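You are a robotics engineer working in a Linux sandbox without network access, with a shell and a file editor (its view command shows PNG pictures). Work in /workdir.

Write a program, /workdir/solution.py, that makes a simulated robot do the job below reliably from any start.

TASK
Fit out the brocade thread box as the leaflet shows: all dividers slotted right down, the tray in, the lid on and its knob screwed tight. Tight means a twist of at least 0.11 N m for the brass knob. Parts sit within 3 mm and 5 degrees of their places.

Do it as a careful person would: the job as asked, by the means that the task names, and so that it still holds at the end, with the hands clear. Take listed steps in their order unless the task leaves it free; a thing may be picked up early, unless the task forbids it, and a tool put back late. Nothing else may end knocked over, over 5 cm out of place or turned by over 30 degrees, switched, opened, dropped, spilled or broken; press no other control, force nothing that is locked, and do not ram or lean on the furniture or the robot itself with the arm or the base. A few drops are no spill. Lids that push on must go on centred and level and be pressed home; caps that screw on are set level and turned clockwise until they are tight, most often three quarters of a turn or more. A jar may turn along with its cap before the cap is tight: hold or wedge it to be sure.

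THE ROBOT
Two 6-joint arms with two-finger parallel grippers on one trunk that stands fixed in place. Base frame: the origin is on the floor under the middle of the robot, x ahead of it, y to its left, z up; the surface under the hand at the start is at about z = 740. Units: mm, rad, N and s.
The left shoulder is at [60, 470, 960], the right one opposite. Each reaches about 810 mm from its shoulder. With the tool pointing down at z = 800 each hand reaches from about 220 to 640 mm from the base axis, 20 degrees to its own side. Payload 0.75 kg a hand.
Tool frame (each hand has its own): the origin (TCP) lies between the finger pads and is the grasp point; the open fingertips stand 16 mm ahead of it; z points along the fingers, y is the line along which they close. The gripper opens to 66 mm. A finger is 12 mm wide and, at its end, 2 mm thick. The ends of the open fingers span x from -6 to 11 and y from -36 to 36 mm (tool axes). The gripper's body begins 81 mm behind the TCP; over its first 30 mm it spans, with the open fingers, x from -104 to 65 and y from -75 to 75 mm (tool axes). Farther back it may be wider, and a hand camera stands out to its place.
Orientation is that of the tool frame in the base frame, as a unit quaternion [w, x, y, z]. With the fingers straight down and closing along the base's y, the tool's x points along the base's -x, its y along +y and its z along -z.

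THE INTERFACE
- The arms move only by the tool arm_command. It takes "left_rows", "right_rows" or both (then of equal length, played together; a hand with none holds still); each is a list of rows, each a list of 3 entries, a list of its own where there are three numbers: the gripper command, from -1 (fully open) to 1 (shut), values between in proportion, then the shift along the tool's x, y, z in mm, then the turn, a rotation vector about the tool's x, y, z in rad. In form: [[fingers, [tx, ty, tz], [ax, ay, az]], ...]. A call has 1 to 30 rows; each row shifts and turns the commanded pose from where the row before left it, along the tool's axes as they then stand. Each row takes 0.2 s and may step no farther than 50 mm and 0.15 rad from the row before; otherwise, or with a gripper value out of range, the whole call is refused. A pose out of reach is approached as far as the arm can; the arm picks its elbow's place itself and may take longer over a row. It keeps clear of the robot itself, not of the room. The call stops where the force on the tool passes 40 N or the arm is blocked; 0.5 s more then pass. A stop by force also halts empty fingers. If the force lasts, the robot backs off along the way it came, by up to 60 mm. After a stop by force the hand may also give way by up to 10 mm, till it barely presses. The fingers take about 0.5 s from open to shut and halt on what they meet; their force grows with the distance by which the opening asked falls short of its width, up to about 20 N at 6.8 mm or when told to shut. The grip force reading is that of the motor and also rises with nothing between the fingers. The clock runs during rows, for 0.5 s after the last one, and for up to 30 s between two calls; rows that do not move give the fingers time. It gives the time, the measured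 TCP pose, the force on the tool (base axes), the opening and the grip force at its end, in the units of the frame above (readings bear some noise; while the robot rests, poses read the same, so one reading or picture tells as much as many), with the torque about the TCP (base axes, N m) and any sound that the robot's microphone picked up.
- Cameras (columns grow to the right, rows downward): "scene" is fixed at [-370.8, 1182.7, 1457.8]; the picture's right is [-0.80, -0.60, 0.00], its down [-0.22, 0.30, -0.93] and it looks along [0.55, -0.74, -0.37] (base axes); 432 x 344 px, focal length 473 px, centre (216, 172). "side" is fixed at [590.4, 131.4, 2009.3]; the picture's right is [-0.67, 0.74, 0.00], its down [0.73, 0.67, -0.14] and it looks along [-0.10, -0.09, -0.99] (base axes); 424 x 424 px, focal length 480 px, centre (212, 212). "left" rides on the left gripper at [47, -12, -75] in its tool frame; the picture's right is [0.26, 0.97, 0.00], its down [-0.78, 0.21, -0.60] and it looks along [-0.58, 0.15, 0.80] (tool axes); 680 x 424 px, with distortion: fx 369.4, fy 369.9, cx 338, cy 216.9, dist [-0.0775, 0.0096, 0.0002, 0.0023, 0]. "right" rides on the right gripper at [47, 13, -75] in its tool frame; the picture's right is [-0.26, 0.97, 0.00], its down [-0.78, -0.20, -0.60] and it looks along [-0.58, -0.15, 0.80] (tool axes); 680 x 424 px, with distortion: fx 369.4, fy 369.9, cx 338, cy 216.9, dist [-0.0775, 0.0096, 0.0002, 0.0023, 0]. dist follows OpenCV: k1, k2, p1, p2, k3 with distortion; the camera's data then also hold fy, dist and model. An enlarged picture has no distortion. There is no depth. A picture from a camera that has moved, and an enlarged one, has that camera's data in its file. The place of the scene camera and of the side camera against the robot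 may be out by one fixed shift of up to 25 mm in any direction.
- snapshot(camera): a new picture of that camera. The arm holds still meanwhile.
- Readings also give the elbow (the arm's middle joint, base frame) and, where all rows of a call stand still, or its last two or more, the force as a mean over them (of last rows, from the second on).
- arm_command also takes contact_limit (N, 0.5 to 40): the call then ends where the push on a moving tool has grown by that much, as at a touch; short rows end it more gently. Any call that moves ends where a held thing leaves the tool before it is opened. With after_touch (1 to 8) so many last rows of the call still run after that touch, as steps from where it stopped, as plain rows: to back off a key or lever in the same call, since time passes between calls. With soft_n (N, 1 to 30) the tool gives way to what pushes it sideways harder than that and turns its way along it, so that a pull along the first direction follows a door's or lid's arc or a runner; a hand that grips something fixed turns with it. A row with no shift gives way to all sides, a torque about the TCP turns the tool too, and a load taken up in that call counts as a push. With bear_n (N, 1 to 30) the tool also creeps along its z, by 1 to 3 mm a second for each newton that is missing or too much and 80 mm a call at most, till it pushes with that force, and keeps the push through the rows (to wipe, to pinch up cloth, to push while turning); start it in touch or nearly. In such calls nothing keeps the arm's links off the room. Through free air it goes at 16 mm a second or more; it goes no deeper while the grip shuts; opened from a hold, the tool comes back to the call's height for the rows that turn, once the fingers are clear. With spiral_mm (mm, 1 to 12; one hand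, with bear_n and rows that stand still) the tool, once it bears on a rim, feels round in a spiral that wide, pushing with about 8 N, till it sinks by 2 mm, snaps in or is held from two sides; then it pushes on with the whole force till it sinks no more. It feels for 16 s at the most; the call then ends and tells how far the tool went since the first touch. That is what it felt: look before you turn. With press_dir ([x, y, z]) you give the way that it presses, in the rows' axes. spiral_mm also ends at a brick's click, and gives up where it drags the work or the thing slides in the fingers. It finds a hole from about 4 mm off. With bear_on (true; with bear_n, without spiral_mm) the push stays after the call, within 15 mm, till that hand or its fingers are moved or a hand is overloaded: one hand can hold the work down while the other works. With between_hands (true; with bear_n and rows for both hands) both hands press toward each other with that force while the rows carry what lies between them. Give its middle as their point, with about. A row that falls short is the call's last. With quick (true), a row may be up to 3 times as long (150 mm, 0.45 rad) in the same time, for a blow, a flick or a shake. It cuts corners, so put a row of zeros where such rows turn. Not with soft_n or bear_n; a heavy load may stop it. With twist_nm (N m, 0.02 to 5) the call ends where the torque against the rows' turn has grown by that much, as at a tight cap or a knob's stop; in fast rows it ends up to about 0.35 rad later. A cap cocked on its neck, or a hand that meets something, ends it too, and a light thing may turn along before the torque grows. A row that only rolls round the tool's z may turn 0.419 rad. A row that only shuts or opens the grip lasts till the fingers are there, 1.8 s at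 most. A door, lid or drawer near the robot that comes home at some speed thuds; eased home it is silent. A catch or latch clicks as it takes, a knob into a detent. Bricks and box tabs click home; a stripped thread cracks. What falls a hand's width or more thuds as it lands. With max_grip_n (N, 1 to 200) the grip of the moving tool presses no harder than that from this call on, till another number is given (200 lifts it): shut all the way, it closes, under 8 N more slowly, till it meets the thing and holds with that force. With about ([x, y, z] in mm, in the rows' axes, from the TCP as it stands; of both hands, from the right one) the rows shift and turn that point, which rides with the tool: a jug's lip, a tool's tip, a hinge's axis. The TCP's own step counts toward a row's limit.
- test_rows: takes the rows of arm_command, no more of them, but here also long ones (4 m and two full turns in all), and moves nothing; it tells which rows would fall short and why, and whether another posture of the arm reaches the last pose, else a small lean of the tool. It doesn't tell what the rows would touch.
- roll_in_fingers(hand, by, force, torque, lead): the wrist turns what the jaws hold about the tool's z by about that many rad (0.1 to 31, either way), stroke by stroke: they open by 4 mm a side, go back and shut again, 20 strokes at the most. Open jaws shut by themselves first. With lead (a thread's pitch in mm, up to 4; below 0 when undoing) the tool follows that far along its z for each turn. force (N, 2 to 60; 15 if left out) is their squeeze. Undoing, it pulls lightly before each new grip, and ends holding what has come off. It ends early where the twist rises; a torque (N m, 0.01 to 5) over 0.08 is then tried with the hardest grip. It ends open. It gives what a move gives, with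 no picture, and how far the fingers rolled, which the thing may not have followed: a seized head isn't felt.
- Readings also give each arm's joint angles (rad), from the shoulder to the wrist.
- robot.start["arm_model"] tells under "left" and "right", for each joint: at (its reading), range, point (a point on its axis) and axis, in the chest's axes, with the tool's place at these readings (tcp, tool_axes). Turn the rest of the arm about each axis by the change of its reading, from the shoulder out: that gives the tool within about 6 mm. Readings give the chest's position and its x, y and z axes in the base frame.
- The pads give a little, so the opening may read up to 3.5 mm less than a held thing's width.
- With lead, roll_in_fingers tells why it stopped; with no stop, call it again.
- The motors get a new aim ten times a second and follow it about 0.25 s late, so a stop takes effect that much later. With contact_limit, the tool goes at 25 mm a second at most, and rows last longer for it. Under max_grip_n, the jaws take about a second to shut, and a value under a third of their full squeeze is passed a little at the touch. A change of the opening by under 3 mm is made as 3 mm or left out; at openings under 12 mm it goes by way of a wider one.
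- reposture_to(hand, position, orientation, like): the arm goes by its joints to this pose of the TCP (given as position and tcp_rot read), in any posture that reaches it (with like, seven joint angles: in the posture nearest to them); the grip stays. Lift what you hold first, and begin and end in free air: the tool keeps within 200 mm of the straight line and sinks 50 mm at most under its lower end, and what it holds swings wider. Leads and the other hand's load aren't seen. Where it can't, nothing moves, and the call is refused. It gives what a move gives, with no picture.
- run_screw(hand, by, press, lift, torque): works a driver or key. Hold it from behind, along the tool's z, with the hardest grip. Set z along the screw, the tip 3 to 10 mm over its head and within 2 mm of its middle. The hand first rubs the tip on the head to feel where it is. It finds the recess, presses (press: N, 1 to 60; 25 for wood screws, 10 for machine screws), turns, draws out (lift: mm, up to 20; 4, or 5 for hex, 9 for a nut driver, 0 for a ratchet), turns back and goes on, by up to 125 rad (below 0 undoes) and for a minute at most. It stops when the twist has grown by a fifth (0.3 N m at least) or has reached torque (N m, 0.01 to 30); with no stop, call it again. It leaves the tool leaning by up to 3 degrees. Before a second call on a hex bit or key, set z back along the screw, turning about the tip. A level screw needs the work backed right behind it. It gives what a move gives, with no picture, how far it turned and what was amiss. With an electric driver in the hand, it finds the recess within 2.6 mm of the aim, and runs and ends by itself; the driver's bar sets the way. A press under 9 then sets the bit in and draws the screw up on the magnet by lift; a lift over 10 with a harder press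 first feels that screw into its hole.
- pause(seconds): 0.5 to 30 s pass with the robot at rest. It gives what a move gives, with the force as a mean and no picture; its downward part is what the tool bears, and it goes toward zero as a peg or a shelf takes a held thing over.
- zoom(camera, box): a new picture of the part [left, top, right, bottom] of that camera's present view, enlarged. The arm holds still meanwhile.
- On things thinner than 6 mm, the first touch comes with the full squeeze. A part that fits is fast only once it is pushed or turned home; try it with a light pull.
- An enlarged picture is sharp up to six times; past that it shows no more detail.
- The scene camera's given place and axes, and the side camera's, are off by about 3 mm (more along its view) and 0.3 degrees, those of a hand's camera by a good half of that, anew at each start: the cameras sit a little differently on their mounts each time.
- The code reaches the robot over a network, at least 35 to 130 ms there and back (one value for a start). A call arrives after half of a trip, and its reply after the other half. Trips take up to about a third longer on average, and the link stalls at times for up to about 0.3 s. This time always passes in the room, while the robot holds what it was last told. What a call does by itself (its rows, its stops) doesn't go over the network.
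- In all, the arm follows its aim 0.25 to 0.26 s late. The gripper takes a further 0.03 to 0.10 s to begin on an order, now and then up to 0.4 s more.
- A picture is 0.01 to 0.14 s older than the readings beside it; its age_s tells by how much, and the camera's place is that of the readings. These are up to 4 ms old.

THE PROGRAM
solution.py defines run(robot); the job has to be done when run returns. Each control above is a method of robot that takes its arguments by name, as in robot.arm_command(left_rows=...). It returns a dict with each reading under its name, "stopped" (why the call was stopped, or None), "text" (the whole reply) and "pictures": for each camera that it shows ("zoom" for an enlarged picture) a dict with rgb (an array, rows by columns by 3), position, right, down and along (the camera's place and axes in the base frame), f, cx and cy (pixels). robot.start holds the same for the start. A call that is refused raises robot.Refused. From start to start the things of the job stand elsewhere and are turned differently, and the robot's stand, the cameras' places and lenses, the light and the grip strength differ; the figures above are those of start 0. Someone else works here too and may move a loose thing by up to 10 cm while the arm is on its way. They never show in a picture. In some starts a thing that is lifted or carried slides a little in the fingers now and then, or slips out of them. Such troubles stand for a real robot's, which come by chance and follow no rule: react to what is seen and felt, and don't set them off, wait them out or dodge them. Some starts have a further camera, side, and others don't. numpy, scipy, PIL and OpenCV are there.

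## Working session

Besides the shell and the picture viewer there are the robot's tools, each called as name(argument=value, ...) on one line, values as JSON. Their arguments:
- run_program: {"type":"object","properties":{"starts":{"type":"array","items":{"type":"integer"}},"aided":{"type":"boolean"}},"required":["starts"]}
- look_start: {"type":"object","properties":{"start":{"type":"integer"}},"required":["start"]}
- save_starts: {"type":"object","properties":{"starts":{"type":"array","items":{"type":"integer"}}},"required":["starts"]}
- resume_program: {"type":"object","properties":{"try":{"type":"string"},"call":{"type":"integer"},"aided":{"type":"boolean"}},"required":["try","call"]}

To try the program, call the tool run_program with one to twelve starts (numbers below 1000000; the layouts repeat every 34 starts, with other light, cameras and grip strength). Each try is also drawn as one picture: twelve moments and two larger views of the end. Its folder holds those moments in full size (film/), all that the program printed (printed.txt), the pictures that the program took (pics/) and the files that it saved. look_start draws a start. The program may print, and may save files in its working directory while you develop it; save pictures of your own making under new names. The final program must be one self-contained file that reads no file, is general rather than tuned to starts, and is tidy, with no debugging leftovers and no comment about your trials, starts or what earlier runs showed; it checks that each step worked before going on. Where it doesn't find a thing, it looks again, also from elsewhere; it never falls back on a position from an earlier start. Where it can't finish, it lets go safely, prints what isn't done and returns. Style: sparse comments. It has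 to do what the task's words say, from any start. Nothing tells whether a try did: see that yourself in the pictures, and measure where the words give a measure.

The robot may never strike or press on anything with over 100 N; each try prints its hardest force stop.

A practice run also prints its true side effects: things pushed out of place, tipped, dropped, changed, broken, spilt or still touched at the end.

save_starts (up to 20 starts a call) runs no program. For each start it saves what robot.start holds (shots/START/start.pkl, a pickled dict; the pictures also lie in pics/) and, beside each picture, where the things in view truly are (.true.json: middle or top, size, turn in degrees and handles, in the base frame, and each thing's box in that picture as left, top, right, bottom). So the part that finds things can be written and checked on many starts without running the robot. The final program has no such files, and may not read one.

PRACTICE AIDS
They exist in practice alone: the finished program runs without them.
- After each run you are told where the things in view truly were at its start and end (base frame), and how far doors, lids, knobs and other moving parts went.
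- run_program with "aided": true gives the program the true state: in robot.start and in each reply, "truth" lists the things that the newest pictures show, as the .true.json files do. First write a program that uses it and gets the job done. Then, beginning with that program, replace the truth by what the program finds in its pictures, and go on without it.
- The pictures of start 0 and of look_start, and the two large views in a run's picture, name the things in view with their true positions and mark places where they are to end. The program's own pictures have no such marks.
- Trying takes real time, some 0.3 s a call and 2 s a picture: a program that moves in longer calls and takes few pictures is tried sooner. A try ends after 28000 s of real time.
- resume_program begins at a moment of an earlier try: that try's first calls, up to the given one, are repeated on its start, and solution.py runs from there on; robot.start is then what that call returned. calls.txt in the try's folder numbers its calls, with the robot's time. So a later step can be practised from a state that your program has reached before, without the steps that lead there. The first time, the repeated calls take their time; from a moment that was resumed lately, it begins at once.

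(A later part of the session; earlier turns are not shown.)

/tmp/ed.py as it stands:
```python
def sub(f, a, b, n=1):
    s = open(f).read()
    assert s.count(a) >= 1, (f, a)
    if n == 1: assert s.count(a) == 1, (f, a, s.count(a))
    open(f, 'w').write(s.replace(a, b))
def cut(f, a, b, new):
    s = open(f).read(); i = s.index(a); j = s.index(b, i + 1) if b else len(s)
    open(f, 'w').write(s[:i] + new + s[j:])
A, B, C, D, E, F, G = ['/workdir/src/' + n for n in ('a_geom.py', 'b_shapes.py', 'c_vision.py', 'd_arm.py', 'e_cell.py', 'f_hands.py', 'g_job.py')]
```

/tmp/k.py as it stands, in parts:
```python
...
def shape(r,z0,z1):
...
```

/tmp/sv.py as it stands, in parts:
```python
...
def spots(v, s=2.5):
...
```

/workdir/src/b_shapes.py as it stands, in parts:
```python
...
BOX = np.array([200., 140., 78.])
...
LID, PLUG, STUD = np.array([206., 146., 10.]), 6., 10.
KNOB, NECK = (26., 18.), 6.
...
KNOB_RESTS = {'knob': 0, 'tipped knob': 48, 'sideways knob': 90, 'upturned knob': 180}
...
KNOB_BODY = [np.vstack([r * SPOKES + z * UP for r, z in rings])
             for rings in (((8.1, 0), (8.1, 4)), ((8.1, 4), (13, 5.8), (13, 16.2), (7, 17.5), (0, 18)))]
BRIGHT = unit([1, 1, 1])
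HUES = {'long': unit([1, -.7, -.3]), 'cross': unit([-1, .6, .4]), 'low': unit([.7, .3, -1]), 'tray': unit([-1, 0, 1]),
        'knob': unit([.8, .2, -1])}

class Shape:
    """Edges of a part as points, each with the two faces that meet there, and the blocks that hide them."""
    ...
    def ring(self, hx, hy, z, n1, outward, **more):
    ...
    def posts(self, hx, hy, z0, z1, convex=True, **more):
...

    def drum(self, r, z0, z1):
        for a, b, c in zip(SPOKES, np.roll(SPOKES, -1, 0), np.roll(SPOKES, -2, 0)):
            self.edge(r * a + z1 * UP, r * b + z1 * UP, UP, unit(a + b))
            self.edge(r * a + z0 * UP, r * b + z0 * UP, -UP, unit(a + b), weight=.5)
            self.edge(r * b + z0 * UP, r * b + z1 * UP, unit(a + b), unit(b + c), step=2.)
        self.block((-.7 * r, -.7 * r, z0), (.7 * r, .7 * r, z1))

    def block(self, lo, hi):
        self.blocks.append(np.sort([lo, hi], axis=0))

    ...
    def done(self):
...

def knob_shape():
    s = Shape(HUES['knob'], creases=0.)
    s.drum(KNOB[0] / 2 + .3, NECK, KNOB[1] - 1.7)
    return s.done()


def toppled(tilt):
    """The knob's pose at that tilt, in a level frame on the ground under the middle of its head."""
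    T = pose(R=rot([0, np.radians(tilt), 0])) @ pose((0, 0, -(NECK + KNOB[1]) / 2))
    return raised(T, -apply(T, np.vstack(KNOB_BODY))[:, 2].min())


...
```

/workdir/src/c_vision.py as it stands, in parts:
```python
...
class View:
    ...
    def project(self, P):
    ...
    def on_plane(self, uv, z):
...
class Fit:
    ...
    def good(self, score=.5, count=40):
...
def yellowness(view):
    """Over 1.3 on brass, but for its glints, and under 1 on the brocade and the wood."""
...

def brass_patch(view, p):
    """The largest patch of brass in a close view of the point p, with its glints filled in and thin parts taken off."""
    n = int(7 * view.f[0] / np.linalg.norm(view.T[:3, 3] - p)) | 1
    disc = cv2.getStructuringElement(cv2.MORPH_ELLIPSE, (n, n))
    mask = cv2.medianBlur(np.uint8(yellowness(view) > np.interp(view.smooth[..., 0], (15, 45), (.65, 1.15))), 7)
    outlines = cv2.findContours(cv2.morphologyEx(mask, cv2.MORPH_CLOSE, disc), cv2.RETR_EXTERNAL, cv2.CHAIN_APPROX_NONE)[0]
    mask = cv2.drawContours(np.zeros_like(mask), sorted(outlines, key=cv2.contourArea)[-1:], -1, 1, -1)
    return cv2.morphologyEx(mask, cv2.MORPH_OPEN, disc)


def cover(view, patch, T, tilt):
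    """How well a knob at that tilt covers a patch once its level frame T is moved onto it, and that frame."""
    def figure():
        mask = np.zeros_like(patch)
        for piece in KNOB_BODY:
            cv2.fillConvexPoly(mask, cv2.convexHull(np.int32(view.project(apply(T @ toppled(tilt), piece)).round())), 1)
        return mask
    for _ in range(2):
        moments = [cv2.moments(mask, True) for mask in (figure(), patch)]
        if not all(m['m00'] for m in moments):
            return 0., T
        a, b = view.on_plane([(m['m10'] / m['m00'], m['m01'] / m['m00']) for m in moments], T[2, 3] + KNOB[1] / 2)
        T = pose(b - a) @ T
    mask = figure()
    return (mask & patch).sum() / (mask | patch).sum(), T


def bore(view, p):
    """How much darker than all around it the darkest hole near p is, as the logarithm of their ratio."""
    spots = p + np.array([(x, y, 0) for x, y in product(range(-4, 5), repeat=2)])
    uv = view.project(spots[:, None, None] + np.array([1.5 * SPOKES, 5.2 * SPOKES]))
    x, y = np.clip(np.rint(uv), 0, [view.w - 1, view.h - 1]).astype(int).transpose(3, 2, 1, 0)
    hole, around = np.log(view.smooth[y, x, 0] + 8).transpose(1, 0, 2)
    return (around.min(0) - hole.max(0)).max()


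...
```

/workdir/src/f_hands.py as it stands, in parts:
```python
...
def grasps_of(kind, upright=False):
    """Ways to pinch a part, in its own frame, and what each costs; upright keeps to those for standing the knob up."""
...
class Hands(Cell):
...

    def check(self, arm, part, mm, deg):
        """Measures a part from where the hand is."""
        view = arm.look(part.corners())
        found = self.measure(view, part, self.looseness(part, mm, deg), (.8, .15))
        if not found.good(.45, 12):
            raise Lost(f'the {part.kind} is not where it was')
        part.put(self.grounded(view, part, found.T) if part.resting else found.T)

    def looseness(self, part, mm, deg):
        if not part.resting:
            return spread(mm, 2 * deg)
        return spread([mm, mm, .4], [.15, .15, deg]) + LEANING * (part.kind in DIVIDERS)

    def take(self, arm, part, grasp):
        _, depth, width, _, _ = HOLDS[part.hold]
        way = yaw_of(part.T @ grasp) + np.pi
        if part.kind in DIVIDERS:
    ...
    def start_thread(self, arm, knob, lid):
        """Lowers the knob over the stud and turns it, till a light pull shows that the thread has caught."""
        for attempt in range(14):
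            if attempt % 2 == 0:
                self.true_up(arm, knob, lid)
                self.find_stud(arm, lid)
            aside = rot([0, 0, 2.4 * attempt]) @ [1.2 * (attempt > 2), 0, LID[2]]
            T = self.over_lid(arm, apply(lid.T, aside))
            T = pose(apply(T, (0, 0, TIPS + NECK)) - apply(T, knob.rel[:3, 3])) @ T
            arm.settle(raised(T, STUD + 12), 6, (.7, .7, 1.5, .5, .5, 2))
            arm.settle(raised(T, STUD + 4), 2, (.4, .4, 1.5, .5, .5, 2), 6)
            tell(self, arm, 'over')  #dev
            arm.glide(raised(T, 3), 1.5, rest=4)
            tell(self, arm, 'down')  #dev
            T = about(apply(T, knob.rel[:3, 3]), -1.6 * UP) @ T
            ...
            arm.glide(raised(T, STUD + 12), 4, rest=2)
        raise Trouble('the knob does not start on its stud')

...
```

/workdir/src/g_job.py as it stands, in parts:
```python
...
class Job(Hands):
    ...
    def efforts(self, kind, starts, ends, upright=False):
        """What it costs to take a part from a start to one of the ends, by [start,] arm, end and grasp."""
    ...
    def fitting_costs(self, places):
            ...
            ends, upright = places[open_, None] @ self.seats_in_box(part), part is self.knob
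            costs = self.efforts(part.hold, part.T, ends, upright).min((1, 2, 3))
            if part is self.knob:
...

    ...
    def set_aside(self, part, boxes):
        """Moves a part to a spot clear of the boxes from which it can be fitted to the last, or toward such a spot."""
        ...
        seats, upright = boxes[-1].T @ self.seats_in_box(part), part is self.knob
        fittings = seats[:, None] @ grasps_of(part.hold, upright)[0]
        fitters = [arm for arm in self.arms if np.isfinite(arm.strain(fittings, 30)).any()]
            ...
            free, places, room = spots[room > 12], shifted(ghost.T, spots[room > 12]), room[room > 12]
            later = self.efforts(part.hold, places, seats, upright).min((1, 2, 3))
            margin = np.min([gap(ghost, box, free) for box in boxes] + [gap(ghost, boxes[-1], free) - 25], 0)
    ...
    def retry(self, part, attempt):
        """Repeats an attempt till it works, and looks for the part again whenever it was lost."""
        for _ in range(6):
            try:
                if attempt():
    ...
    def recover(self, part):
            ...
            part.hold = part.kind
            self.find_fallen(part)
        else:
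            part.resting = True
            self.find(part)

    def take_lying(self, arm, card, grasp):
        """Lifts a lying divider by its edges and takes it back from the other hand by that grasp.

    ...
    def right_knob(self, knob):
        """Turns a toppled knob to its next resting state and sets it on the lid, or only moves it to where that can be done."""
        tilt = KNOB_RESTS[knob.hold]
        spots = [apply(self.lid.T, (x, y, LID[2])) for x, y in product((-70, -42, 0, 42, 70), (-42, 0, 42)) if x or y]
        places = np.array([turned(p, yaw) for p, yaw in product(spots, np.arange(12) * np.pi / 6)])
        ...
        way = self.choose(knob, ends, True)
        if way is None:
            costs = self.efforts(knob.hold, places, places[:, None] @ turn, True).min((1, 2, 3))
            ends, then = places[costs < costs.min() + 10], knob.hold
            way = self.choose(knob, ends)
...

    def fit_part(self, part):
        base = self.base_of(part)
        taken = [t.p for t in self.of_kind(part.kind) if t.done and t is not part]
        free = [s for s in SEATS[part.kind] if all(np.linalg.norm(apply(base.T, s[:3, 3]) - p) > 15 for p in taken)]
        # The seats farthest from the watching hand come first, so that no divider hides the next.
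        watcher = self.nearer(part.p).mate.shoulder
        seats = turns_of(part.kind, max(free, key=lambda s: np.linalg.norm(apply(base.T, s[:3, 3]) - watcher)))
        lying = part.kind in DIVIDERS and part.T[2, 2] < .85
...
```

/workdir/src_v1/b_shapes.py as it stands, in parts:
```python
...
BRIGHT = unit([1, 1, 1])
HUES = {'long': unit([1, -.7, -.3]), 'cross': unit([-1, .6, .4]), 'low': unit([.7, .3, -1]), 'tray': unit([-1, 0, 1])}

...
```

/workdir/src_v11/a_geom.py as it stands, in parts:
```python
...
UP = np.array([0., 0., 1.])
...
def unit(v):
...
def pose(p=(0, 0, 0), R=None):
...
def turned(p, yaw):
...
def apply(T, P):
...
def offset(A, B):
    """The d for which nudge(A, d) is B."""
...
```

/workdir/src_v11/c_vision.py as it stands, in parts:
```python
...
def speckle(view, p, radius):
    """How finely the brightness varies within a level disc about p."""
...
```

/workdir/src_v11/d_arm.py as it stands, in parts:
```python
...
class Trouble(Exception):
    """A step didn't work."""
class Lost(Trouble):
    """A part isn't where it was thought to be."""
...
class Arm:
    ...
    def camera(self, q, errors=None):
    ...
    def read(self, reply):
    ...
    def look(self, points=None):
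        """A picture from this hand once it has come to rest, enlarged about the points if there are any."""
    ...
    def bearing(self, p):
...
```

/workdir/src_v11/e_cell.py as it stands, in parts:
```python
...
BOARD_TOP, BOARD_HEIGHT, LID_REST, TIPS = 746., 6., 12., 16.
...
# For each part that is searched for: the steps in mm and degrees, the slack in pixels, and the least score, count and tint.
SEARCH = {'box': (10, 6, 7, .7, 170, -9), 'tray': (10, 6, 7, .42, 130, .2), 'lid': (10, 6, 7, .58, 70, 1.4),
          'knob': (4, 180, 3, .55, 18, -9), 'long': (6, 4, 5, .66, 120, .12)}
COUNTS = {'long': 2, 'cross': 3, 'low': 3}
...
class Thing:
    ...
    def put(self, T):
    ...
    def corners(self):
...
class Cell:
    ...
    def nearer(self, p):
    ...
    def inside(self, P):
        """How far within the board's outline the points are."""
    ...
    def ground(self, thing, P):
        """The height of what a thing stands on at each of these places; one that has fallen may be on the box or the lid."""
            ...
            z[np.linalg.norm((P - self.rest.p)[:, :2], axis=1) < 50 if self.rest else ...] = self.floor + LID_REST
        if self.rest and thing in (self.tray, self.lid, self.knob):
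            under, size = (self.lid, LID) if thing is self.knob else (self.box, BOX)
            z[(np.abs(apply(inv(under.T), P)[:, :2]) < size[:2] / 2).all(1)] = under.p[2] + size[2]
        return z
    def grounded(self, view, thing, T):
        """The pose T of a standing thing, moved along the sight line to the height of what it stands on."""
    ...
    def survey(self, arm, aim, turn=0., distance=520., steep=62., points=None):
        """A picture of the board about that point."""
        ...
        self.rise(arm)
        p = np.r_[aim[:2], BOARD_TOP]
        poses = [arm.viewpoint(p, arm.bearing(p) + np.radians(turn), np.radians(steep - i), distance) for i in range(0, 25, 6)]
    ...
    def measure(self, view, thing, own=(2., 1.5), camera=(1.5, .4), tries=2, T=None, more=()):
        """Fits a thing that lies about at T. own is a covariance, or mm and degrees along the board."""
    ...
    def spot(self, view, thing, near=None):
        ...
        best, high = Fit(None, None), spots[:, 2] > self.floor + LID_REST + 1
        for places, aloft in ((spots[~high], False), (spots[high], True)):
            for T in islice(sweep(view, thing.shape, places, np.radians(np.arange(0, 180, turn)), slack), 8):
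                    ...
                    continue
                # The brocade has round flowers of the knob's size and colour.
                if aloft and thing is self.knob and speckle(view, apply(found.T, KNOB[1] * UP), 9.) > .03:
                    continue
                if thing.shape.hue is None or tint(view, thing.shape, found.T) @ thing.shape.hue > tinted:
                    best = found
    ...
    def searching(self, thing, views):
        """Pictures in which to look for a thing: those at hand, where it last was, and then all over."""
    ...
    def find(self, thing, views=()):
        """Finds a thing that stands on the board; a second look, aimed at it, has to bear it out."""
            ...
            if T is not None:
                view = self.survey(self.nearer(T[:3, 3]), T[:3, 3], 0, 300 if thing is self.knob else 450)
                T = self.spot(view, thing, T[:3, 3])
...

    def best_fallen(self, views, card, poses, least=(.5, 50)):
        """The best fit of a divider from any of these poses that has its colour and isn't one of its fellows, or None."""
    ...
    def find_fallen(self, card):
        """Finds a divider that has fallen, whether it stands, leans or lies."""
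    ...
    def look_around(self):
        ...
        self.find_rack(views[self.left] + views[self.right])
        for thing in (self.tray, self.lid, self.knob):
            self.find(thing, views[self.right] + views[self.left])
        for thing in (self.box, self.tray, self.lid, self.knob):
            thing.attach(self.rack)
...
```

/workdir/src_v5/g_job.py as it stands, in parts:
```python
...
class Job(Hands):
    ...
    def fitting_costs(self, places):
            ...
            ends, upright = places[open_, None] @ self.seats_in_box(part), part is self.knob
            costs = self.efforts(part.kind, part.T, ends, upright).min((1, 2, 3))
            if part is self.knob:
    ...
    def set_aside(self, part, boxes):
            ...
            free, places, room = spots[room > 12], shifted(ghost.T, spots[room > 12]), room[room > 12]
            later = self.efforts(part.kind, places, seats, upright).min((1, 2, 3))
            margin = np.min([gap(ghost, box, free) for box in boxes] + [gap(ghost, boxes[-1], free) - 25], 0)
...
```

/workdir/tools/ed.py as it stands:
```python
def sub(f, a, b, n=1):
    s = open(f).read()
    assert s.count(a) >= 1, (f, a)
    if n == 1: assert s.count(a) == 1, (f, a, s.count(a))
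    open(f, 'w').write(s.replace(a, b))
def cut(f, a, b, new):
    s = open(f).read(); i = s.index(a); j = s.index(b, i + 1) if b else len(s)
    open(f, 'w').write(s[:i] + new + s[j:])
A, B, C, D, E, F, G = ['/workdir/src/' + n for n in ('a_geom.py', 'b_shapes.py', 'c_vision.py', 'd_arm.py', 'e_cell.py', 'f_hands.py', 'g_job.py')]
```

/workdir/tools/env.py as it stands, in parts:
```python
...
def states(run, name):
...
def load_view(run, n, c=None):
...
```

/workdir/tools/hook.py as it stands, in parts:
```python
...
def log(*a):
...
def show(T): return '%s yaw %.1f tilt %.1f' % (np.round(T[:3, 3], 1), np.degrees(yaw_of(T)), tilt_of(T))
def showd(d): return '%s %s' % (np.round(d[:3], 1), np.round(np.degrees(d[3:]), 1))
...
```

View /tmp/m.png

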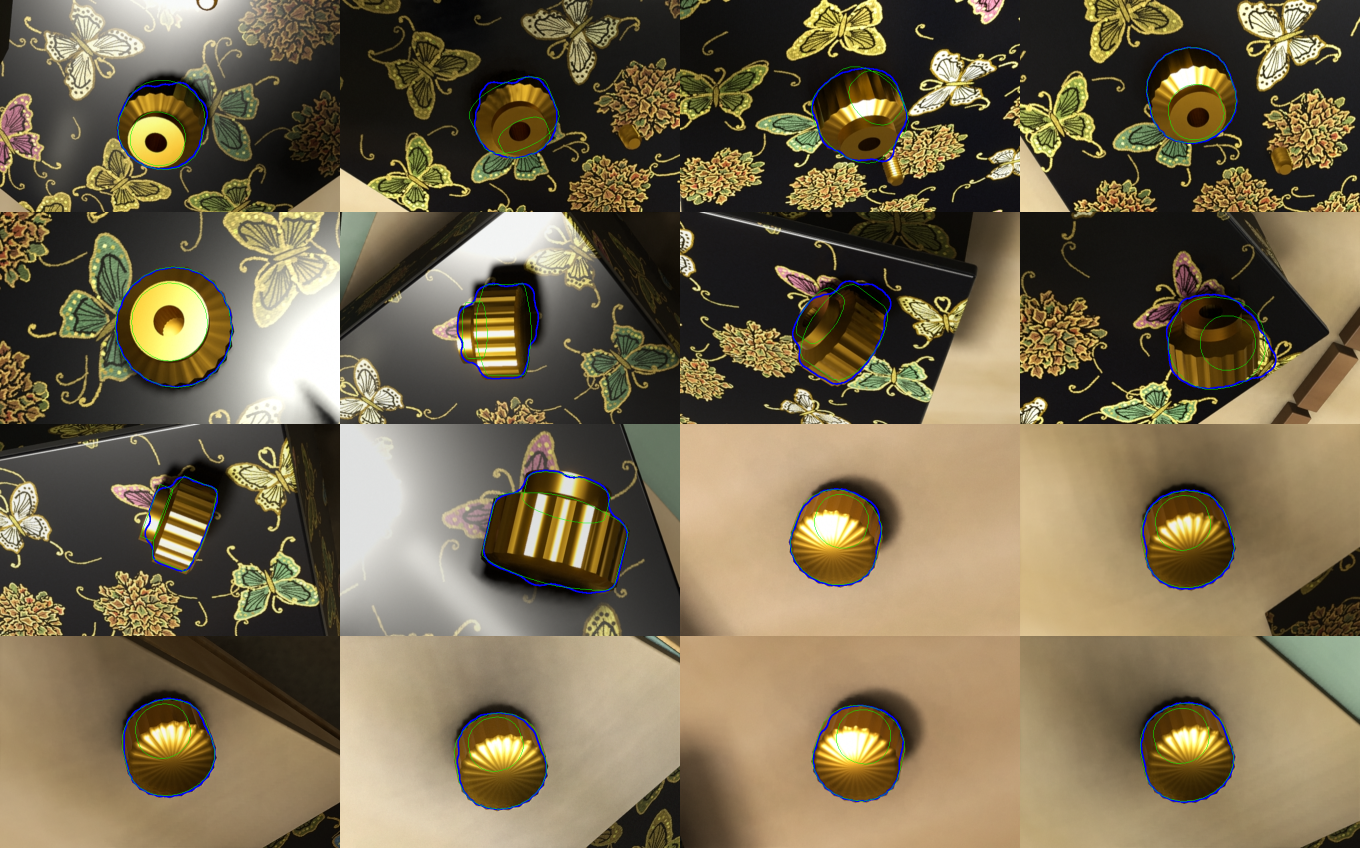

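```bash
cd /workdir && cat > /tmp/e1.py <<'EOF'
exec(open('/workdir/tools/ed.py').read())
sub(C, "(15, 45), (.65, 1.15))), 7)", "(15, 45), (.95, 1.15))), 7)")
sub(C, '''def brass_patch(view, p):''', '''def brass_spots(view):
    """The pixels at which a wide view looks most like brass, likeliest first."""
    yellow = cv2.GaussianBlur(np.clip(yellowness(view), .6, 1.7), (0, 0), 2.5)
    y, x = np.nonzero((yellow == cv2.dilate(yellow, np.ones((25, 25), np.uint8))) & (yellow > 1))
    return np.c_[x, y][np.argsort(-yellow[y, x])]


def brass_patch(view, p):''')
sub(C, '''def bore(view, p):''', '''def match_knob(views, T, rest, turns):
    """How well a knob that rests that way near T covers the brass in the views at the best of the turns, and its pose."""
    patches, options = [brass_patch(view, T[:3, 3]) for view in views], []
    for turn in np.radians(turns if KNOB_RESTS[rest] % 180 else [0]):
        fits = [cover(view, patch, T @ turned((0, 0, 0), turn), KNOB_RESTS[rest]) for view, patch in zip(views, patches)]
        options.append([np.mean(values, 0) for values in zip(*fits)])
    return max(options, key=lambda o: o[0])


def bore(view, p):''')
sub(E, '''                # The brocade has round flowers of the knob's size and colour.
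                if aloft and thing is self.knob and speckle(view, apply(found.T, KNOB[1] * UP), 9.) > .03:
                    continue
''', '')
sub(E, '''        for places, aloft in ((spots[~high], False), (spots[high], True)):''', '''        for places in (spots[~high], spots[high]):''')
EOF
python3 /tmp/e1.py; cat > /tmp/cv2_.py <<'EOF'
exec(open('/workdir/tools/env.py').read())
import re, time
seen = set()
for f in sorted(glob.glob('/workdir/runs/0[3-6]*/log.txt'))[::-1]:
    run = f.split('/')[-2]; L = open(f).read(); st = run.split('start')[1]
    m = re.search(r'CHECKPOINT \d+ knob', L)
    if not m or st in seen: continue
    seen.add(st); out = []
    for n, sc, p in re.findall(r'fit v(\d+) knob ([\d.]+)/\S+ \[([^\]]+)\]', L[m.start():])[:2]:
        try: v = load_view(run, int(n))
        except Exception: continue
        p = np.array(p.split(), float); point = p + 16.3 * UP
        p = v.on_plane(v.project(point), 745 + 16.3)[0] - 16.3 * UP
        s, T = match_knob([v], pose(p), 'knob', [0])
        y = yellowness(v); pa = brass_patch(v, p) > 0
        out.append('%s %.2f %5.1f %5.1f y %.2f/%.2f' % (sc, s, *(T[:2, 3] - p[:2]), np.median(y[pa]) if pa.any() else 0, np.median(y[~pa])))
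    print(run[4:].ljust(10), ' | '.join(out))
EOF
python3 /tmp/cv2_.py; python3 /tmp/cv.py | head -10
```

```text
start175   0.84 0.97  -0.0   0.1 y 1.62/0.27 | 0.67 0.91   1.2   0.5 y 1.65/0.28
start174   0.90 0.95  -0.1  -0.2 y 1.59/0.37 | 0.65 0.92   0.6   0.7 y 1.58/0.39
start173   0.87 0.95  -0.0  -0.1 y 1.56/0.29 | 0.57 0.94   1.0  -0.1 y 1.65/0.36
start172   0.88 0.97  -0.1   0.2 y 1.55/0.34 | 0.75 0.91   1.0  -0.3 y 1.57/0.38
start171   0.86 0.97  -0.2   0.1 y 1.75/0.43 | 0.64 0.92   1.4   0.5 y 1.71/0.43
start170   0.90 0.96  -0.1  -0.0 y 1.64/0.36 | 0.64 0.92   1.0   0.3 y 1.72/0.42
start169   0.88 0.97  -0.0  -0.1 y 1.67/0.35 | 0.63 0.92   0.8   0.6 y 1.70/0.40
start168   0.90 0.96  -0.1   0.1 y 1.60/0.39 | 0.77 0.89   1.1  -0.3 y 1.68/0.41
start167   0.89 0.96  -0.1  -0.1 y 1.51/0.23 | 0.66 0.90   0.7   0.9 y 1.51/0.29
start166   0.91 0.97   0.0  -0.0 y 1.71/0.39 | 0.62 0.91   1.0   0.6 y 1.74/0.45
start165   0.88 0.97  -0.2  -0.1 y 1.77/0.40 | 0.67 0.91   0.9   0.6 y 1.70/0.44
start164   0.90 0.97  -0.2   0.1 y 1.55/0.33 | 0.74 0.92   1.1  -0.6 y 1.61/0.36
start162   0.75 0.55  -1.1   1.2 y 1.51/0.12 | 0.69 0.46   0.6   0.1 y 1.60/0.15
start163   0.87 0.98   0.1  -0.1 y 1.70/0.36 | 0.62 0.91   0.8   0.7 y 1.65/0.40
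start161   0.85 0.96  -0.1   0.1 y 1.69/0.38 | 0.72 0.88   1.3   0.4 y 1.65/0.38
start160   0.90 0.97   0.1  -0.0 y 1.67/0.34 | 0.64 0.91   0.7   1.1 y 1.60/0.36
start159   0.86 0.97  -0.0  -0.1 y 1.63/0.36 | 0.57 0.92   1.1   0.4 y 1.73/0.42
start158   0.89 0.98  -0.0  -0.0 y 1.68/0.39 | 0.66 0.94   0.6   0.2 y 1.69/0.42
start157   0.89 0.97   0.2   0.2 y 1.60/0.30 | 0.68 0.91   1.2   0.6 y 1.62/0.36
start156   0.86 0.95  -0.1  -0.0 y 1.65/0.31 | 0.74 0.90   1.2   0.6 y 1.61/0.32
start150   0.87 0.97  -0.1   0.0 y 1.73/0.42 | 0.70 0.91   1.3   0.5 y 1.77/0.43
start149   0.89 0.97  -0.1   0.1 y 1.56/0.31 | 0.00 0.61   4.3 -48.3 y 1.50/0.35
start155   0.88 0.98  -0.2   0.1 y 1.76/0.40 | 0.75 0.92   1.0   0.5 y 1.72/0.40
start154   0.89 0.96   0.0   0.0 y 1.75/0.41 | 0.77 0.88   1.3   0.3 y 1.73/0.41
start153   0.89 0.96  -0.1   0.1 y 1.61/0.33 | 0.74 0.91   1.1  -0.3 y 1.65/0.36
start152   0.82 0.98   0.0   0.0 y 1.70/0.38 | 0.65 0.90   1.4   0.6 y 1.66/0.39
start151   0.90 0.98  -0.1   0.1 y 1.73/0.40 | 0.72 0.92   0.9   0.2 y 1.66/0.42
start148   0.80 0.98  -0.2   0.0 y 1.75/0.37 | 0.67 0.93   0.9   0.3 y 1.73/0.37
start147   0.89 0.97  -0.2   0.1 y 1.65/0.38 | 0.69 0.91   1.3   0.0 y 1.80/0.39
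start146   0.26 0.98  14.4   1.8 y 1.77/0.42 | 0.86 0.41   4.8   1.7 y 1.73/0.17
start145   0.84 0.97  -0.0   0.1 y 1.64/0.31 | 0.66 0.90   1.2   0.5 y 1.67/0.32
start144   0.84 0.96  -0.3  -0.3 y 1.69/0.34 | 0.57 0.93   0.6   0.2 y 1.70/0.42
start142   0.72 0.96  -0.5   0.2 y 1.64/0.32 | 0.65 0.94   0.8   0.4 y 1.63/0.32
start141   0.91 0.97  -0.0   0.1 y 1.57/0.36 | 0.78 0.91   1.2  -0.6 y 1.54/0.39
start140   0.86 0.97  -0.2  -0.2 y 1.75/0.40 | 0.64 0.92   0.5   0.9 y 1.66/0.41
start104   0.92 0.97  -0.1   0.1 y 1.74/0.44 | 0.73 0.94   0.7  -0.2 y 1.75/0.47
start109   0.86 0.95   0.2  -0.1 y 1.63/0.36 | 0.58 0.91   0.9   0.6 y 1.69/0.38
073_start169 93 180 -89.0 [346.0, -24.0, 838.0] [0.87, 0.89, 0.93, 0.89] [339.9 -23.  827. ] yaw 120.0 tilt 0.0 bore 1.69 0.2s
073_start169 94 180 -89.0 [346.0, -24.0, 838.0] [0.84, 0.87, 0.92, 0.87] [337.4 -29.1 827. ] yaw -160.0 tilt 0.0 bore 0.77 0.2s
073_start169 95 180 -89.0 [346.0, -24.0, 838.0] [0.89, 0.92, 0.92, 0.94] [340.6 -27.  827. ] yaw 0.0 tilt 0.0 bore 1.24 0.2s
073_start169 97 180 -89.0 [346.0, -24.0, 838.0] [0.97, 0.96, 0.92, 0.99] [340.9 -27.6 827. ] yaw 0.0 tilt 0.0 bore 0.86 0.2s
073_start169 98 180 -89.0 [346.0, -24.0, 838.0] [0.92, 0.92, 0.81, 0.97] [340.6 -27.6 827. ] yaw 0.0 tilt 0.0 bore 0.23 0.2s
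073_start169 99 90 122.0 [328.0, 100.0, 842.0] [0.78, 0.84, 0.93, 0.81] [326.8  98.5 827. ] yaw 30.0 tilt 0.0 bore -0.66 0.2s
073_start169 100 90 122.0 [328.0, 100.0, 842.0] [0.87, 0.93, 0.97, 0.9] [326.4  97.5 827. ] yaw 30.0 tilt 0.0 bore -0.26 0.2s
073_start169 102 90 122.0 [328.0, 100.0, 842.0] [0.83, 0.86, 0.84, 0.81] [325.7  98.1 827. ] yaw -120.0 tilt 0.0 bore -0.35 0.2s
073_start169 103 90 122.0 [328.0, 100.0, 842.0] [0.69, 0.74, 0.94, 0.71] [327.1  98.2 827. ] yaw 30.0 tilt 0.0 bore -0.63 0.2s
073_start169 104 90 122.0 [328.0, 100.0, 842.0] [0.76, 0.81, 0.96, 0.78] [325.9  98.4 827. ] yaw 30.0 tilt 0.0 bore -1.04 0.3s
```

```bash
cd /workdir && cat > /tmp/cv3.py <<'EOF'
exec(open('/workdir/tools/env.py').read())
import re, time
ims = []
for st in ('162', '146', '149'):
  for f in sorted(glob.glob('/workdir/runs/0[3-6]*start%s/log.txt' % st))[::-1]:
    run = f.split('/')[-2]; L = open(f).read()
    m = re.search(r'CHECKPOINT \d+ knob', L)
    if not m: continue
    for n, sc, p in re.findall(r'fit v(\d+) knob ([\d.]+)/\S+ \[([^\]]+)\]', L[m.start():])[:2]:
        v = load_view(run, int(n)); p = np.array(p.split(), float)
        print(run, n, p, [(a['centre'], a['tilt']) for a in v.truth or [] if a['name'] == 'brass knob'])
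        p[2] = 827 if p[2] > 800 else 745
        s, T = match_knob([v], pose(p), 'knob', [0]); patch = brass_patch(v, p); print(s)
        im = v.rgb[:, :, ::-1].astype(np.uint8).copy()
        cv2.drawContours(im, cv2.findContours(patch, cv2.RETR_EXTERNAL, cv2.CHAIN_APPROX_NONE)[0], -1, (255, 0, 0), 2)
        for piece in KNOB_BODY: cv2.polylines(im, [cv2.convexHull(np.int32(v.project(apply(T @ toppled(0), piece))))], True, (0, 255, 0), 1)
        ims.append(cv2.resize(im, (340, 212), interpolation=cv2.INTER_AREA))
    break
while len(ims) % 3: ims.append(ims[0] * 0)
cv2.imwrite('/tmp/m.png', np.vstack([np.hstack(ims[i:i + 3]) for i in range(0, len(ims), 3)]))
EOF
python3 /tmp/cv3.py
```

```text
050_start162 097 [354.4  66.7 826.6] [([361.0, 71.0, 838.0], 0)]
0.9562191939692665
050_start162 098 [354.9  66.2 825.4] [([361.0, 71.0, 838.0], 0)]
0.9125721811366629
038_start146 096 [530.1 353.7 743.6] [([551.0, 352.0, 755.0], 0)]
0.9791220980904841
038_start146 097 [544.9 355.4 744.2] [([551.0, 352.0, 755.0], 0)]
0.4064327485380117
044_start149 095 [374.2 239.2 744.2] [([378.0, 239.0, 755.0], 0)]
0.9693691724941725
044_start149 096 [373.9 239.4 744.6] [([381.0, 187.0, 755.0], 0)]
0.6143119515679205
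```

View /tmp/m.png

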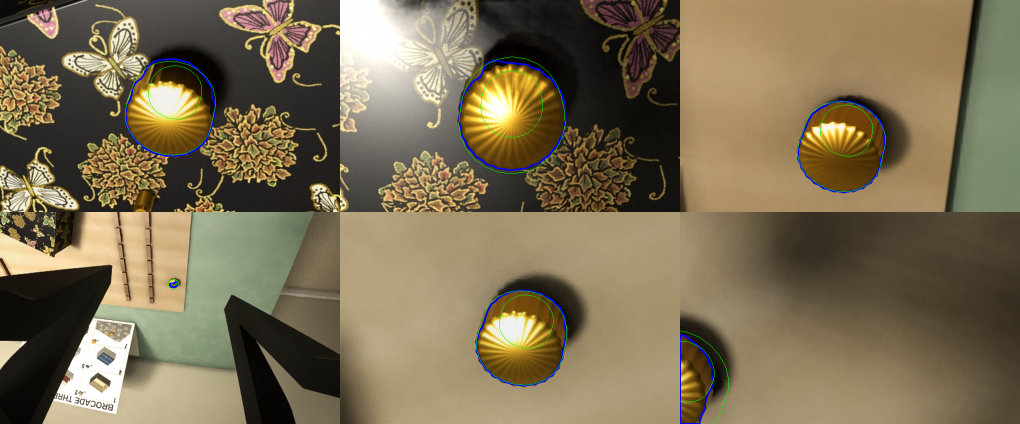

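```bash
cd /workdir && cat > /tmp/sv2.py <<'EOF'
exec(open('/workdir/tools/env.py').read())
import re
seen = set(); crops = []
for f in sorted(glob.glob('/workdir/runs/0[3-6]*/log.txt'))[::-1]:
    run = f.split('/')[-2]; st = int(run.split('start')[1])
    if st in seen or not os.path.exists(f[:-7] + 'v006.pkl') or not os.path.exists(f[:-7] + 'v001.pkl'): continue
    try: vs = [load_view(run, n) for n in range(1, 7)]; c = states(run, 'looked')[0]
    except Exception as e: continue
    if not vs[0].truth: continue
    seen.add(st); out = []
    p = c.knob.p
    for v, arm in zip(vs, [c.left] * 3 + [c.right] * 3):
        v.T = arm.camera(v.q)
        uv = brass_spots(v)
        if not len(uv): out.append('-'); continue
        Y = cv2.GaussianBlur(np.clip(yellowness(v), .6, 1.7), (0, 0), 2.5)[uv[:, 1], uv[:, 0]]
        P = v.on_plane(uv, 755)
        ok = (c.inside(P) > -70) & (P[:, 0] > 150) & (P[:, 0] < 820); P, Y, uv = P[ok], Y[ok], uv[ok]
        d = np.linalg.norm((P - p)[:, :2], axis=1)
        out.append(' '.join(('[%.2f %d]' % (y, e) if e < 30 else '%.2f' % y) for y, e in zip(Y, d)))
        for (x, y), e, s in zip(uv, d, Y):
            if e > 30 and s > 1.08:
                im = cv2.copyMakeBorder(v.rgb[:, :, ::-1].astype(np.uint8), 30, 30, 30, 30, 0)[y:y + 60, x:x + 60]
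                im = cv2.resize(im, (120, 120)); cv2.putText(im, '%d %.2f' % (st, s), (2, 12), 0, .45, (255, 255, 0)); crops.append(im)
    print(st, ' | '.join(out))
crops = crops[:66]
while len(crops) % 11: crops.append(crops[0] * 0)
cv2.imwrite('/tmp/m.png', np.vstack([np.hstack(crops[i:i + 11]) for i in range(0, len(crops), 11)]))
EOF
python3 /tmp/sv2.py
```

```text
175 - | [1.06 9] | [1.17 9] | - | [1.31 9] | [1.43 8]
174 [1.40 13] [1.37 11] | 1.02 | [1.36 10] | [1.46 10] | [1.34 7] | -
173 [1.37 8] [1.37 15] | - | [1.27 10] | [1.48 14] | [1.40 9] | [1.40 10] 1.00
172 [1.19 12] [1.19 13] 1.04 | [1.12 12] 1.04 1.02 | [1.14 11] | - | [1.30 8] | [1.38 8]
171 [1.19 13] 1.10 1.05 1.02 1.01 | 1.14 1.12 1.10 [1.04 9] 1.01 | [1.20 9] 1.07 1.03 | [1.14 13] 1.04 | [1.51 9] | [1.62 6]
170 [1.38 10] | - | [1.30 11] | [1.47 7] | [1.41 7] | 1.00
169 [1.47 17] [1.34 8] | - | [1.31 10] | [1.50 9] | [1.42 8] | -
168 1.06 1.04 1.03 | [1.09 11] 1.04 1.03 | [1.21 10] | - | [1.43 10] | [1.52 8]
167 [1.29 15] | - | [1.21 11] | [1.39 8] | [1.32 7] | -
166 [1.63 11] | - | [1.40 8] | [1.59 8] | [1.55 8] | 1.07
165 - | 1.07 1.03 1.02 | 1.06 1.02 | [1.45 8] | [1.44 7] | 1.12
164 - | - | - | [1.49 9] | - | [1.21 8]
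163 - | - | [1.35 9] | [1.57 11] | [1.51 8] | 1.09
162 [1.32 12] 1.06 1.05 | [1.19 9] 1.07 1.04 | [1.17 11] | - | [1.41 7] | [1.43 8]
161 - | [1.10 10] 1.05 | [1.19 9] 1.01 | - | [1.36 10] | [1.48 10]
160 [1.33 14] [1.31 10] | - | [1.26 11] | [1.53 6] | [1.49 7] | [1.38 8]
159 [1.42 10] | - | [1.33 11] | [1.53 8] | [1.48 7] | 1.07
158 [1.34 11] 1.09 1.08 1.03 | [1.21 9] 1.15 1.12 1.11 1.06 1.00 | [1.35 10] 1.05 1.04 1.02 1.01 1.00 | [1.21 9] | [1.51 9] | [1.58 8]
157 [1.36 11] 1.03 1.02 1.02 | [1.19 10] 1.04 1.03 | 1.01 1.00 | [1.25 11] | [1.47 9] | [1.54 7]
156 [1.09 10] [1.08 14] | [1.06 9] | [1.12 7] | [1.18 12] | [1.41 10] | [1.50 9]
155 [1.35 10] [1.33 14] | [1.24 13] | [1.29 11] | [1.53 9] | [1.44 9] | [1.49 9]
154 [1.36 9] [1.36 13] | [1.18 11] 1.09 1.08 1.00 | [1.30 12] | [1.42 6] | [1.31 8] | [1.41 8]
153 [1.31 9] | [1.17 9] 1.04 1.03 1.01 1.00 | [1.17 9] | [1.49 11] | [1.41 11] | [1.47 10]
152 [1.36 11] 1.04 | [1.30 16] 1.04 | [1.33 12] 1.03 | - | [1.43 7] | [1.52 7] 1.02
151 1.13 1.11 1.09 1.06 1.05 | [1.27 12] 1.18 1.09 1.09 1.08 1.05 1.03 1.02 1.01 1.01 | [1.35 9] 1.11 1.09 1.08 1.06 1.06 1.03 1.02 | - | [1.50 12] 1.03 1.02 1.01 | [1.60 8]
150 1.14 1.10 1.10 1.06 1.05 1.04 1.00 | 1.16 1.15 [1.07 9] 1.06 1.05 1.04 1.04 1.03 1.01 1.00 | [1.27 10] 1.10 1.09 1.06 1.05 1.02 1.01 1.01 1.01 | - | [1.31 6] | [1.51 8]
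149 1.02 1.01 | [1.16 10] 1.08 | [1.17 11] 1.01 1.00 | - | [1.45 9] | [1.52 8]
148 [1.45 12] | [1.34 7] 1.11 1.00 | [1.38 8] | [1.51 15] | [1.45 8] | [1.40 10]
147 [1.36 14] [1.36 10] 1.00 | [1.24 9] | [1.21 9] | [1.47 11] | [1.22 8] | [1.40 9]
146 [1.43 14] [1.39 9] | 1.06 | [1.35 11] | [1.48 8] | [1.39 8] | 1.06
145 [1.41 13] [1.34 11] | - | [1.35 11] | [1.41 9] | [1.29 9] | -
144 [1.29 10] | [1.09 9] | [1.22 9] | [1.41 14] | [1.45 7] | [1.52 8] 1.03
143 - | - | [1.27 10] | [1.47 8] | [1.43 8] | -
142 [1.31 13] | [1.19 9] | [1.21 10] | [1.55 10] | [1.51 7] | [1.54 8] 1.00
141 1.09 1.08 1.02 1.01 1.01 | [1.19 10] 1.11 1.09 1.02 1.01 1.01 | [1.35 10] 1.03 | - | [1.37 8] | [1.51 8]
140 [1.35 13] [1.30 10] | 1.02 1.01 | [1.23 9] | [1.56 10] 1.03 | [1.48 8] | 1.04
131 - | 1.13 1.12 1.11 1.07 1.04 1.04 | 1.04 | [1.45 8] 1.01 | [1.44 8] | 1.17
116 [1.05 15] | - | [1.14 8] | - | [1.28 8] | [1.48 7]
109 - | - | [1.40 10] | [1.54 8] | [1.45 8] | 1.02
104 [1.45 10] 1.20 1.19 1.17 1.09 1.09 1.07 1.05 | [1.35 10] 1.20 1.18 1.10 1.09 1.04 1.01 1.00 | [1.40 11] 1.08 1.08 1.08 1.07 1.03 1.02 1.01 1.00 | - | [1.42 9] | [1.48 8]
103 [1.20 11] | [1.12 11] | [1.25 10] | - | [1.31 7] | [1.46 7]
```

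View /tmp/m.png

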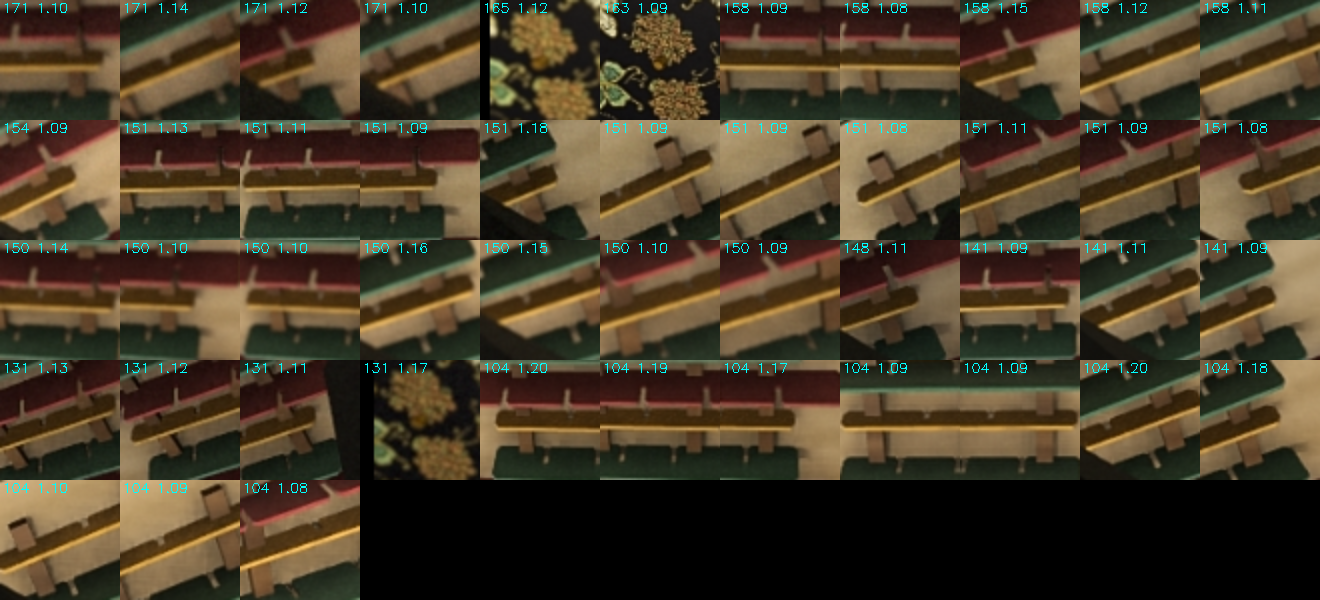

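```bash
cd /workdir && cat > /tmp/e2.py <<'EOF'
exec(open('/workdir/tools/ed.py').read())
sub(C, "& (yellow > 1))", "& (yellow > 1.15))")
cut(C, 'def brass_patch(view, p):', 'def cover(', '''def brass_patch(view, p):
    """The patch of brass nearest to a knob at p in a close view, with its glints filled in and thin parts taken off."""
    def outlines(mask, operation):
        return cv2.findContours(cv2.morphologyEx(mask, operation, disc), cv2.RETR_EXTERNAL, cv2.CHAIN_APPROX_NONE)[0]
    n = int(7 * view.f[0] / np.linalg.norm(view.T[:3, 3] - p)) | 1
    disc, aim = cv2.getStructuringElement(cv2.MORPH_ELLIPSE, (n, n)), view.project(p + KNOB[1] / 2 * UP).tolist()
    mask = cv2.medianBlur(np.uint8(yellowness(view) > np.interp(view.smooth[..., 0], (15, 45), (.95, 1.15))), 7)
    mask = cv2.drawContours(mask, outlines(mask, cv2.MORPH_CLOSE), -1, 1, -1)
    nearest = sorted(outlines(mask, cv2.MORPH_OPEN), key=lambda outline: cv2.pointPolygonTest(outline, aim, True))[-1:]
    return cv2.drawContours(np.zeros_like(mask), nearest, -1, 1, -1)


''')
# shapes
sub(B, ''', 'tray': unit([-1, 0, 1]),
        'knob': unit([.8, .2, -1])}''', ''', 'tray': unit([-1, 0, 1])}''')
cut(B, '    def drum(self', '    def block(', '')
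cut(B, 'def knob_shape():', 'def toppled(', '''def knob_shape():
    """The room that the knob takes up, however it rests."""
    s, r = Shape(), KNOB[0] / 2
    s.ring(r, r, KNOB[1], UP, 1)
    s.posts(r, r, 0, KNOB[1])
    s.block((-.7 * r, -.7 * r, 0), (.7 * r, .7 * r, KNOB[1]))
    return s.done()


''')
# cell
sub(E, '''(10, 6, 7, .58, 70, 1.4),
          'knob': (4, 180, 3, .55, 18, -9), 'long\'''', '''(10, 6, 7, .58, 70, 1.4),
          'long\'''')
sub(E, "p = np.r_[aim[:2], BOARD_TOP]", "p = np.r_[aim[:2], max([BOARD_TOP, *aim[2:]])]")
sub(E, "T[:3, 3], 0, 300 if thing is self.knob else 450)", "T[:3, 3], 0, 450)")
sub(E, '''    def best_fallen(self''', '''    def knob_near(self, p):
        """Looks closely at a place from three sides; true if the knob is there, whose pose and way of resting it notes."""
        knob, views = self.knob, []
        for turn, steep in ((0, 80), (-35, 55), (35, 55)):
            p = np.r_[p[:2], self.ground(knob, p[None])]
            views.append(self.survey(self.nearer(p), p, turn, 290, steep, p + 2.5 * knob.shape.corners - KNOB[1] * UP))
            fits = {rest: match_knob(views, pose(p), rest, np.arange(0, 360, 10)) for rest in KNOB_RESTS}
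            rest = max(list(fits)[:-1], key=lambda rest: fits[rest][0] + .02 * (rest == 'knob'))
            log('knob near', np.round(p), views[-1].n, [round(float(f[0]), 2) for f in fits.values()], show(fits[rest][1]))  #dev
            if fits[rest][0] < .7:
                return False
            p = fits[rest][1][:3, 3]
        log('bores', [round(float(bore(view, fits['upturned knob'][1][:3, 3] + KNOB[1] * UP)), 2) for view in views])  #dev
        if np.median([bore(view, fits['upturned knob'][1][:3, 3] + KNOB[1] * UP) for view in views]) > .35:
            rest = 'upturned knob'
        score, T = fits[rest]
        if score > .8:
            knob.hold = rest
            knob.put(T if KNOB_RESTS[rest] % 180 else turned(T[:3, 3], self.nearer(p).bearing(p) + np.pi / 2))
        return score > .8

    def find_knob(self, views=()):
        """Finds the knob on the board or on the lid."""
        for view in self.searching(self.knob, views):
            for uv in brass_spots(view)[:3]:
                low, high = (view.on_plane(uv, z + KNOB[1] / 2) for z in (self.floor, self.lid.p[2] + LID[2]))
                p = (high if self.ground(self.knob, high)[0] > self.floor else low)[0]
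                if self.inside(p) > -70 and self.knob_near(p):
                    return
        raise Trouble('the knob was not found')

    def best_fallen(self''')
sub(E, '''        for thing in (self.tray, self.lid, self.knob):
            self.find(thing, views[self.right] + views[self.left])
''', '''        for thing in (self.tray, self.lid):
            self.find(thing, views[self.right] + views[self.left])
        self.find_knob(views[self.right] + views[self.left])
        self.things.append(self.knob)
''')
sub(E, '''        if self.rest and thing in (self.tray, self.lid, self.knob):
            under, size = (self.lid, LID) if thing is self.knob else (self.box, BOX)
''', '''        if self.rest and thing in (self.tray, self.lid, self.knob):
            under, size = (self.lid, LID) if thing is self.knob else (self.box, BOX)
''')
# hands
cut(F, '    def check(self, arm, part, mm, deg):', '    def looseness(', '''    def check(self, arm, part, mm, deg):
        """Measures a part from where the hand is."""
        if part is self.knob:
            view = arm.look(apply(part.T, part.shape.corners * 1.7))
            score, T = match_knob([view], part.T, part.hold, np.linspace(-15, 15, 7))
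            log('knob check', view.n, part.hold, '%.2f' % score, show(T), showd(offset(part.T, T)))  #dev
            seen = score > .78
        else:
            view = arm.look(part.corners())
            found = self.measure(view, part, self.looseness(part, mm, deg), (.8, .15))
            seen, T = found.good(.45, 12), self.grounded(view, part, found.T) if part.resting else found.T
        if not seen:
            raise Lost(f'the {part.kind} is not where it was')
        part.put(T)

''')
sub(F, "raise Trouble('the knob does not start on its stud')", "raise Lost('the knob does not start on its stud')")
# job
sub(G, '''            self.find_fallen(part)
        else:
            part.resting = True
            self.find(part)
''', '''            self.find_fallen(part)
        elif part is self.knob:
            self.find_knob()
        else:
            part.resting = True
            self.find(part)
''')
sub(G, "costs = self.efforts(part.hold, part.T, ends, upright).min((1, 2, 3))", "costs = self.efforts(part.kind, part.T, ends, upright).min((1, 2, 3))")
sub(G, "fittings = seats[:, None] @ grasps_of(part.hold, upright)[0]", "fittings = seats[:, None] @ grasps_of(part.kind, upright)[0]")
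sub(G, "later = self.efforts(part.hold, places, seats, upright)", "later = self.efforts(part.kind, places, seats, upright)")
sub(G, "product((-70, -42, 0, 42, 70), (-42, 0, 42)) if x or y]", "product((-62, -40, 0, 40, 62), (-36, 0, 36)) if x or y]")
sub(G, '''        if way is None:
            raise Trouble('the toppled knob is out of reach')
''', '''        if way is None:
            return self.set_aside(knob, [self.box])
''')
sub(G, '''    def fit_part(self, part):
''', '''    def fit_part(self, part):
        if KNOB_RESTS.get(part.hold):
            self.right_knob(part)
            if not self.knob_near(part.p):
                raise Lost('the knob has rolled away')
            return False
''')
sub(G, '''        for _ in range(6):
            try:''', '''        for _ in range(12 if part is self.knob else 6):
            try:''')
EOF
python3 /tmp/e2.py; grep -n "resting" src/*.py; grep -n "SPOKES" src/*.py; sed -n '/def survey/,/return arm.look/p' src/e_cell.py; grep -n "self.survey(" src/*.py
```

```text
src/e_cell.py:22:        self.resting, self.done, self.origin = True, False, T
src/e_cell.py:205:        """Looks closely at a place from three sides; true if the knob is there, whose pose and way of resting it notes."""
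src/e_cell.py:264:                card.resting = False
src/f_hands.py:122:            seen, T = found.good(.45, 12), self.grounded(view, part, found.T) if part.resting else found.T
src/f_hands.py:128:        if not part.resting:
src/f_hands.py:175:        part.resting, arm.load = False, width
src/f_hands.py:526:        part.resting = True
src/g_job.py:242:            part.resting = True
src/g_job.py:272:        """Turns a toppled knob to its next resting state and sets it on the lid, or only moves it to where that can be done."""
src/b_shapes.py:16:SPOKES = np.array([rot([0, 0, np.pi * i / 12])[:, 0] for i in range(24)])
src/b_shapes.py:18:KNOB_BODY = [np.vstack([r * SPOKES + z * UP for r, z in rings])
src/c_vision.py:318:    uv = view.project(spots[:, None, None] + np.array([1.5 * SPOKES, 5.2 * SPOKES]))
    def survey(self, arm, aim, turn=0., distance=520., steep=62., points=None):
        """A picture of the board about that point."""
        self.park(arm.mate)
        self.rise(arm)
        p = np.r_[aim[:2], max([BOARD_TOP, *aim[2:]])]
        poses = [arm.viewpoint(p, arm.bearing(p) + np.radians(turn), np.radians(steep - i), distance) for i in range(0, 25, 6)]
        arm.travel(next((T for T in poses if arm.stretch(T) < REACH - 5 and arm.can(T)), arm.drawn_in(poses[2])))
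        return arm.look(points)
src/e_cell.py:185:                yield self.survey(self.nearer(thing.p), thing.p, turn)
src/e_cell.py:188:                    yield self.survey(arm, aim, turn)
src/e_cell.py:195:                view = self.survey(self.nearer(T[:3, 3]), T[:3, 3], 0, 450)
src/e_cell.py:209:            views.append(self.survey(self.nearer(p), p, turn, 290, steep, p + 2.5 * knob.shape.corners - KNOB[1] * UP))
src/e_cell.py:260:                views = [self.survey(self.nearer(p), p, turn, 330, steep, corners) for turn, steep in ((-20, 70), (20, 50))]
src/e_cell.py:306:                view = self.survey(self.nearer(aim), aim, turn, 480, 52)
src/e_cell.py:352:            views[arm] = [self.survey(arm, aim) for aim in OVERVIEWS[arm.name][::-1]]
src/g_job.py:100:        view = self.survey(arm, apply(self.rack.T, (0, -80, 0)), 0, 330)
src/g_job.py:108:        view = self.survey(self.nearer(thing.p), thing.p, 0, 400)
src/g_job.py:335:                self.survey(arm, self.box.p, 0, 330)
```

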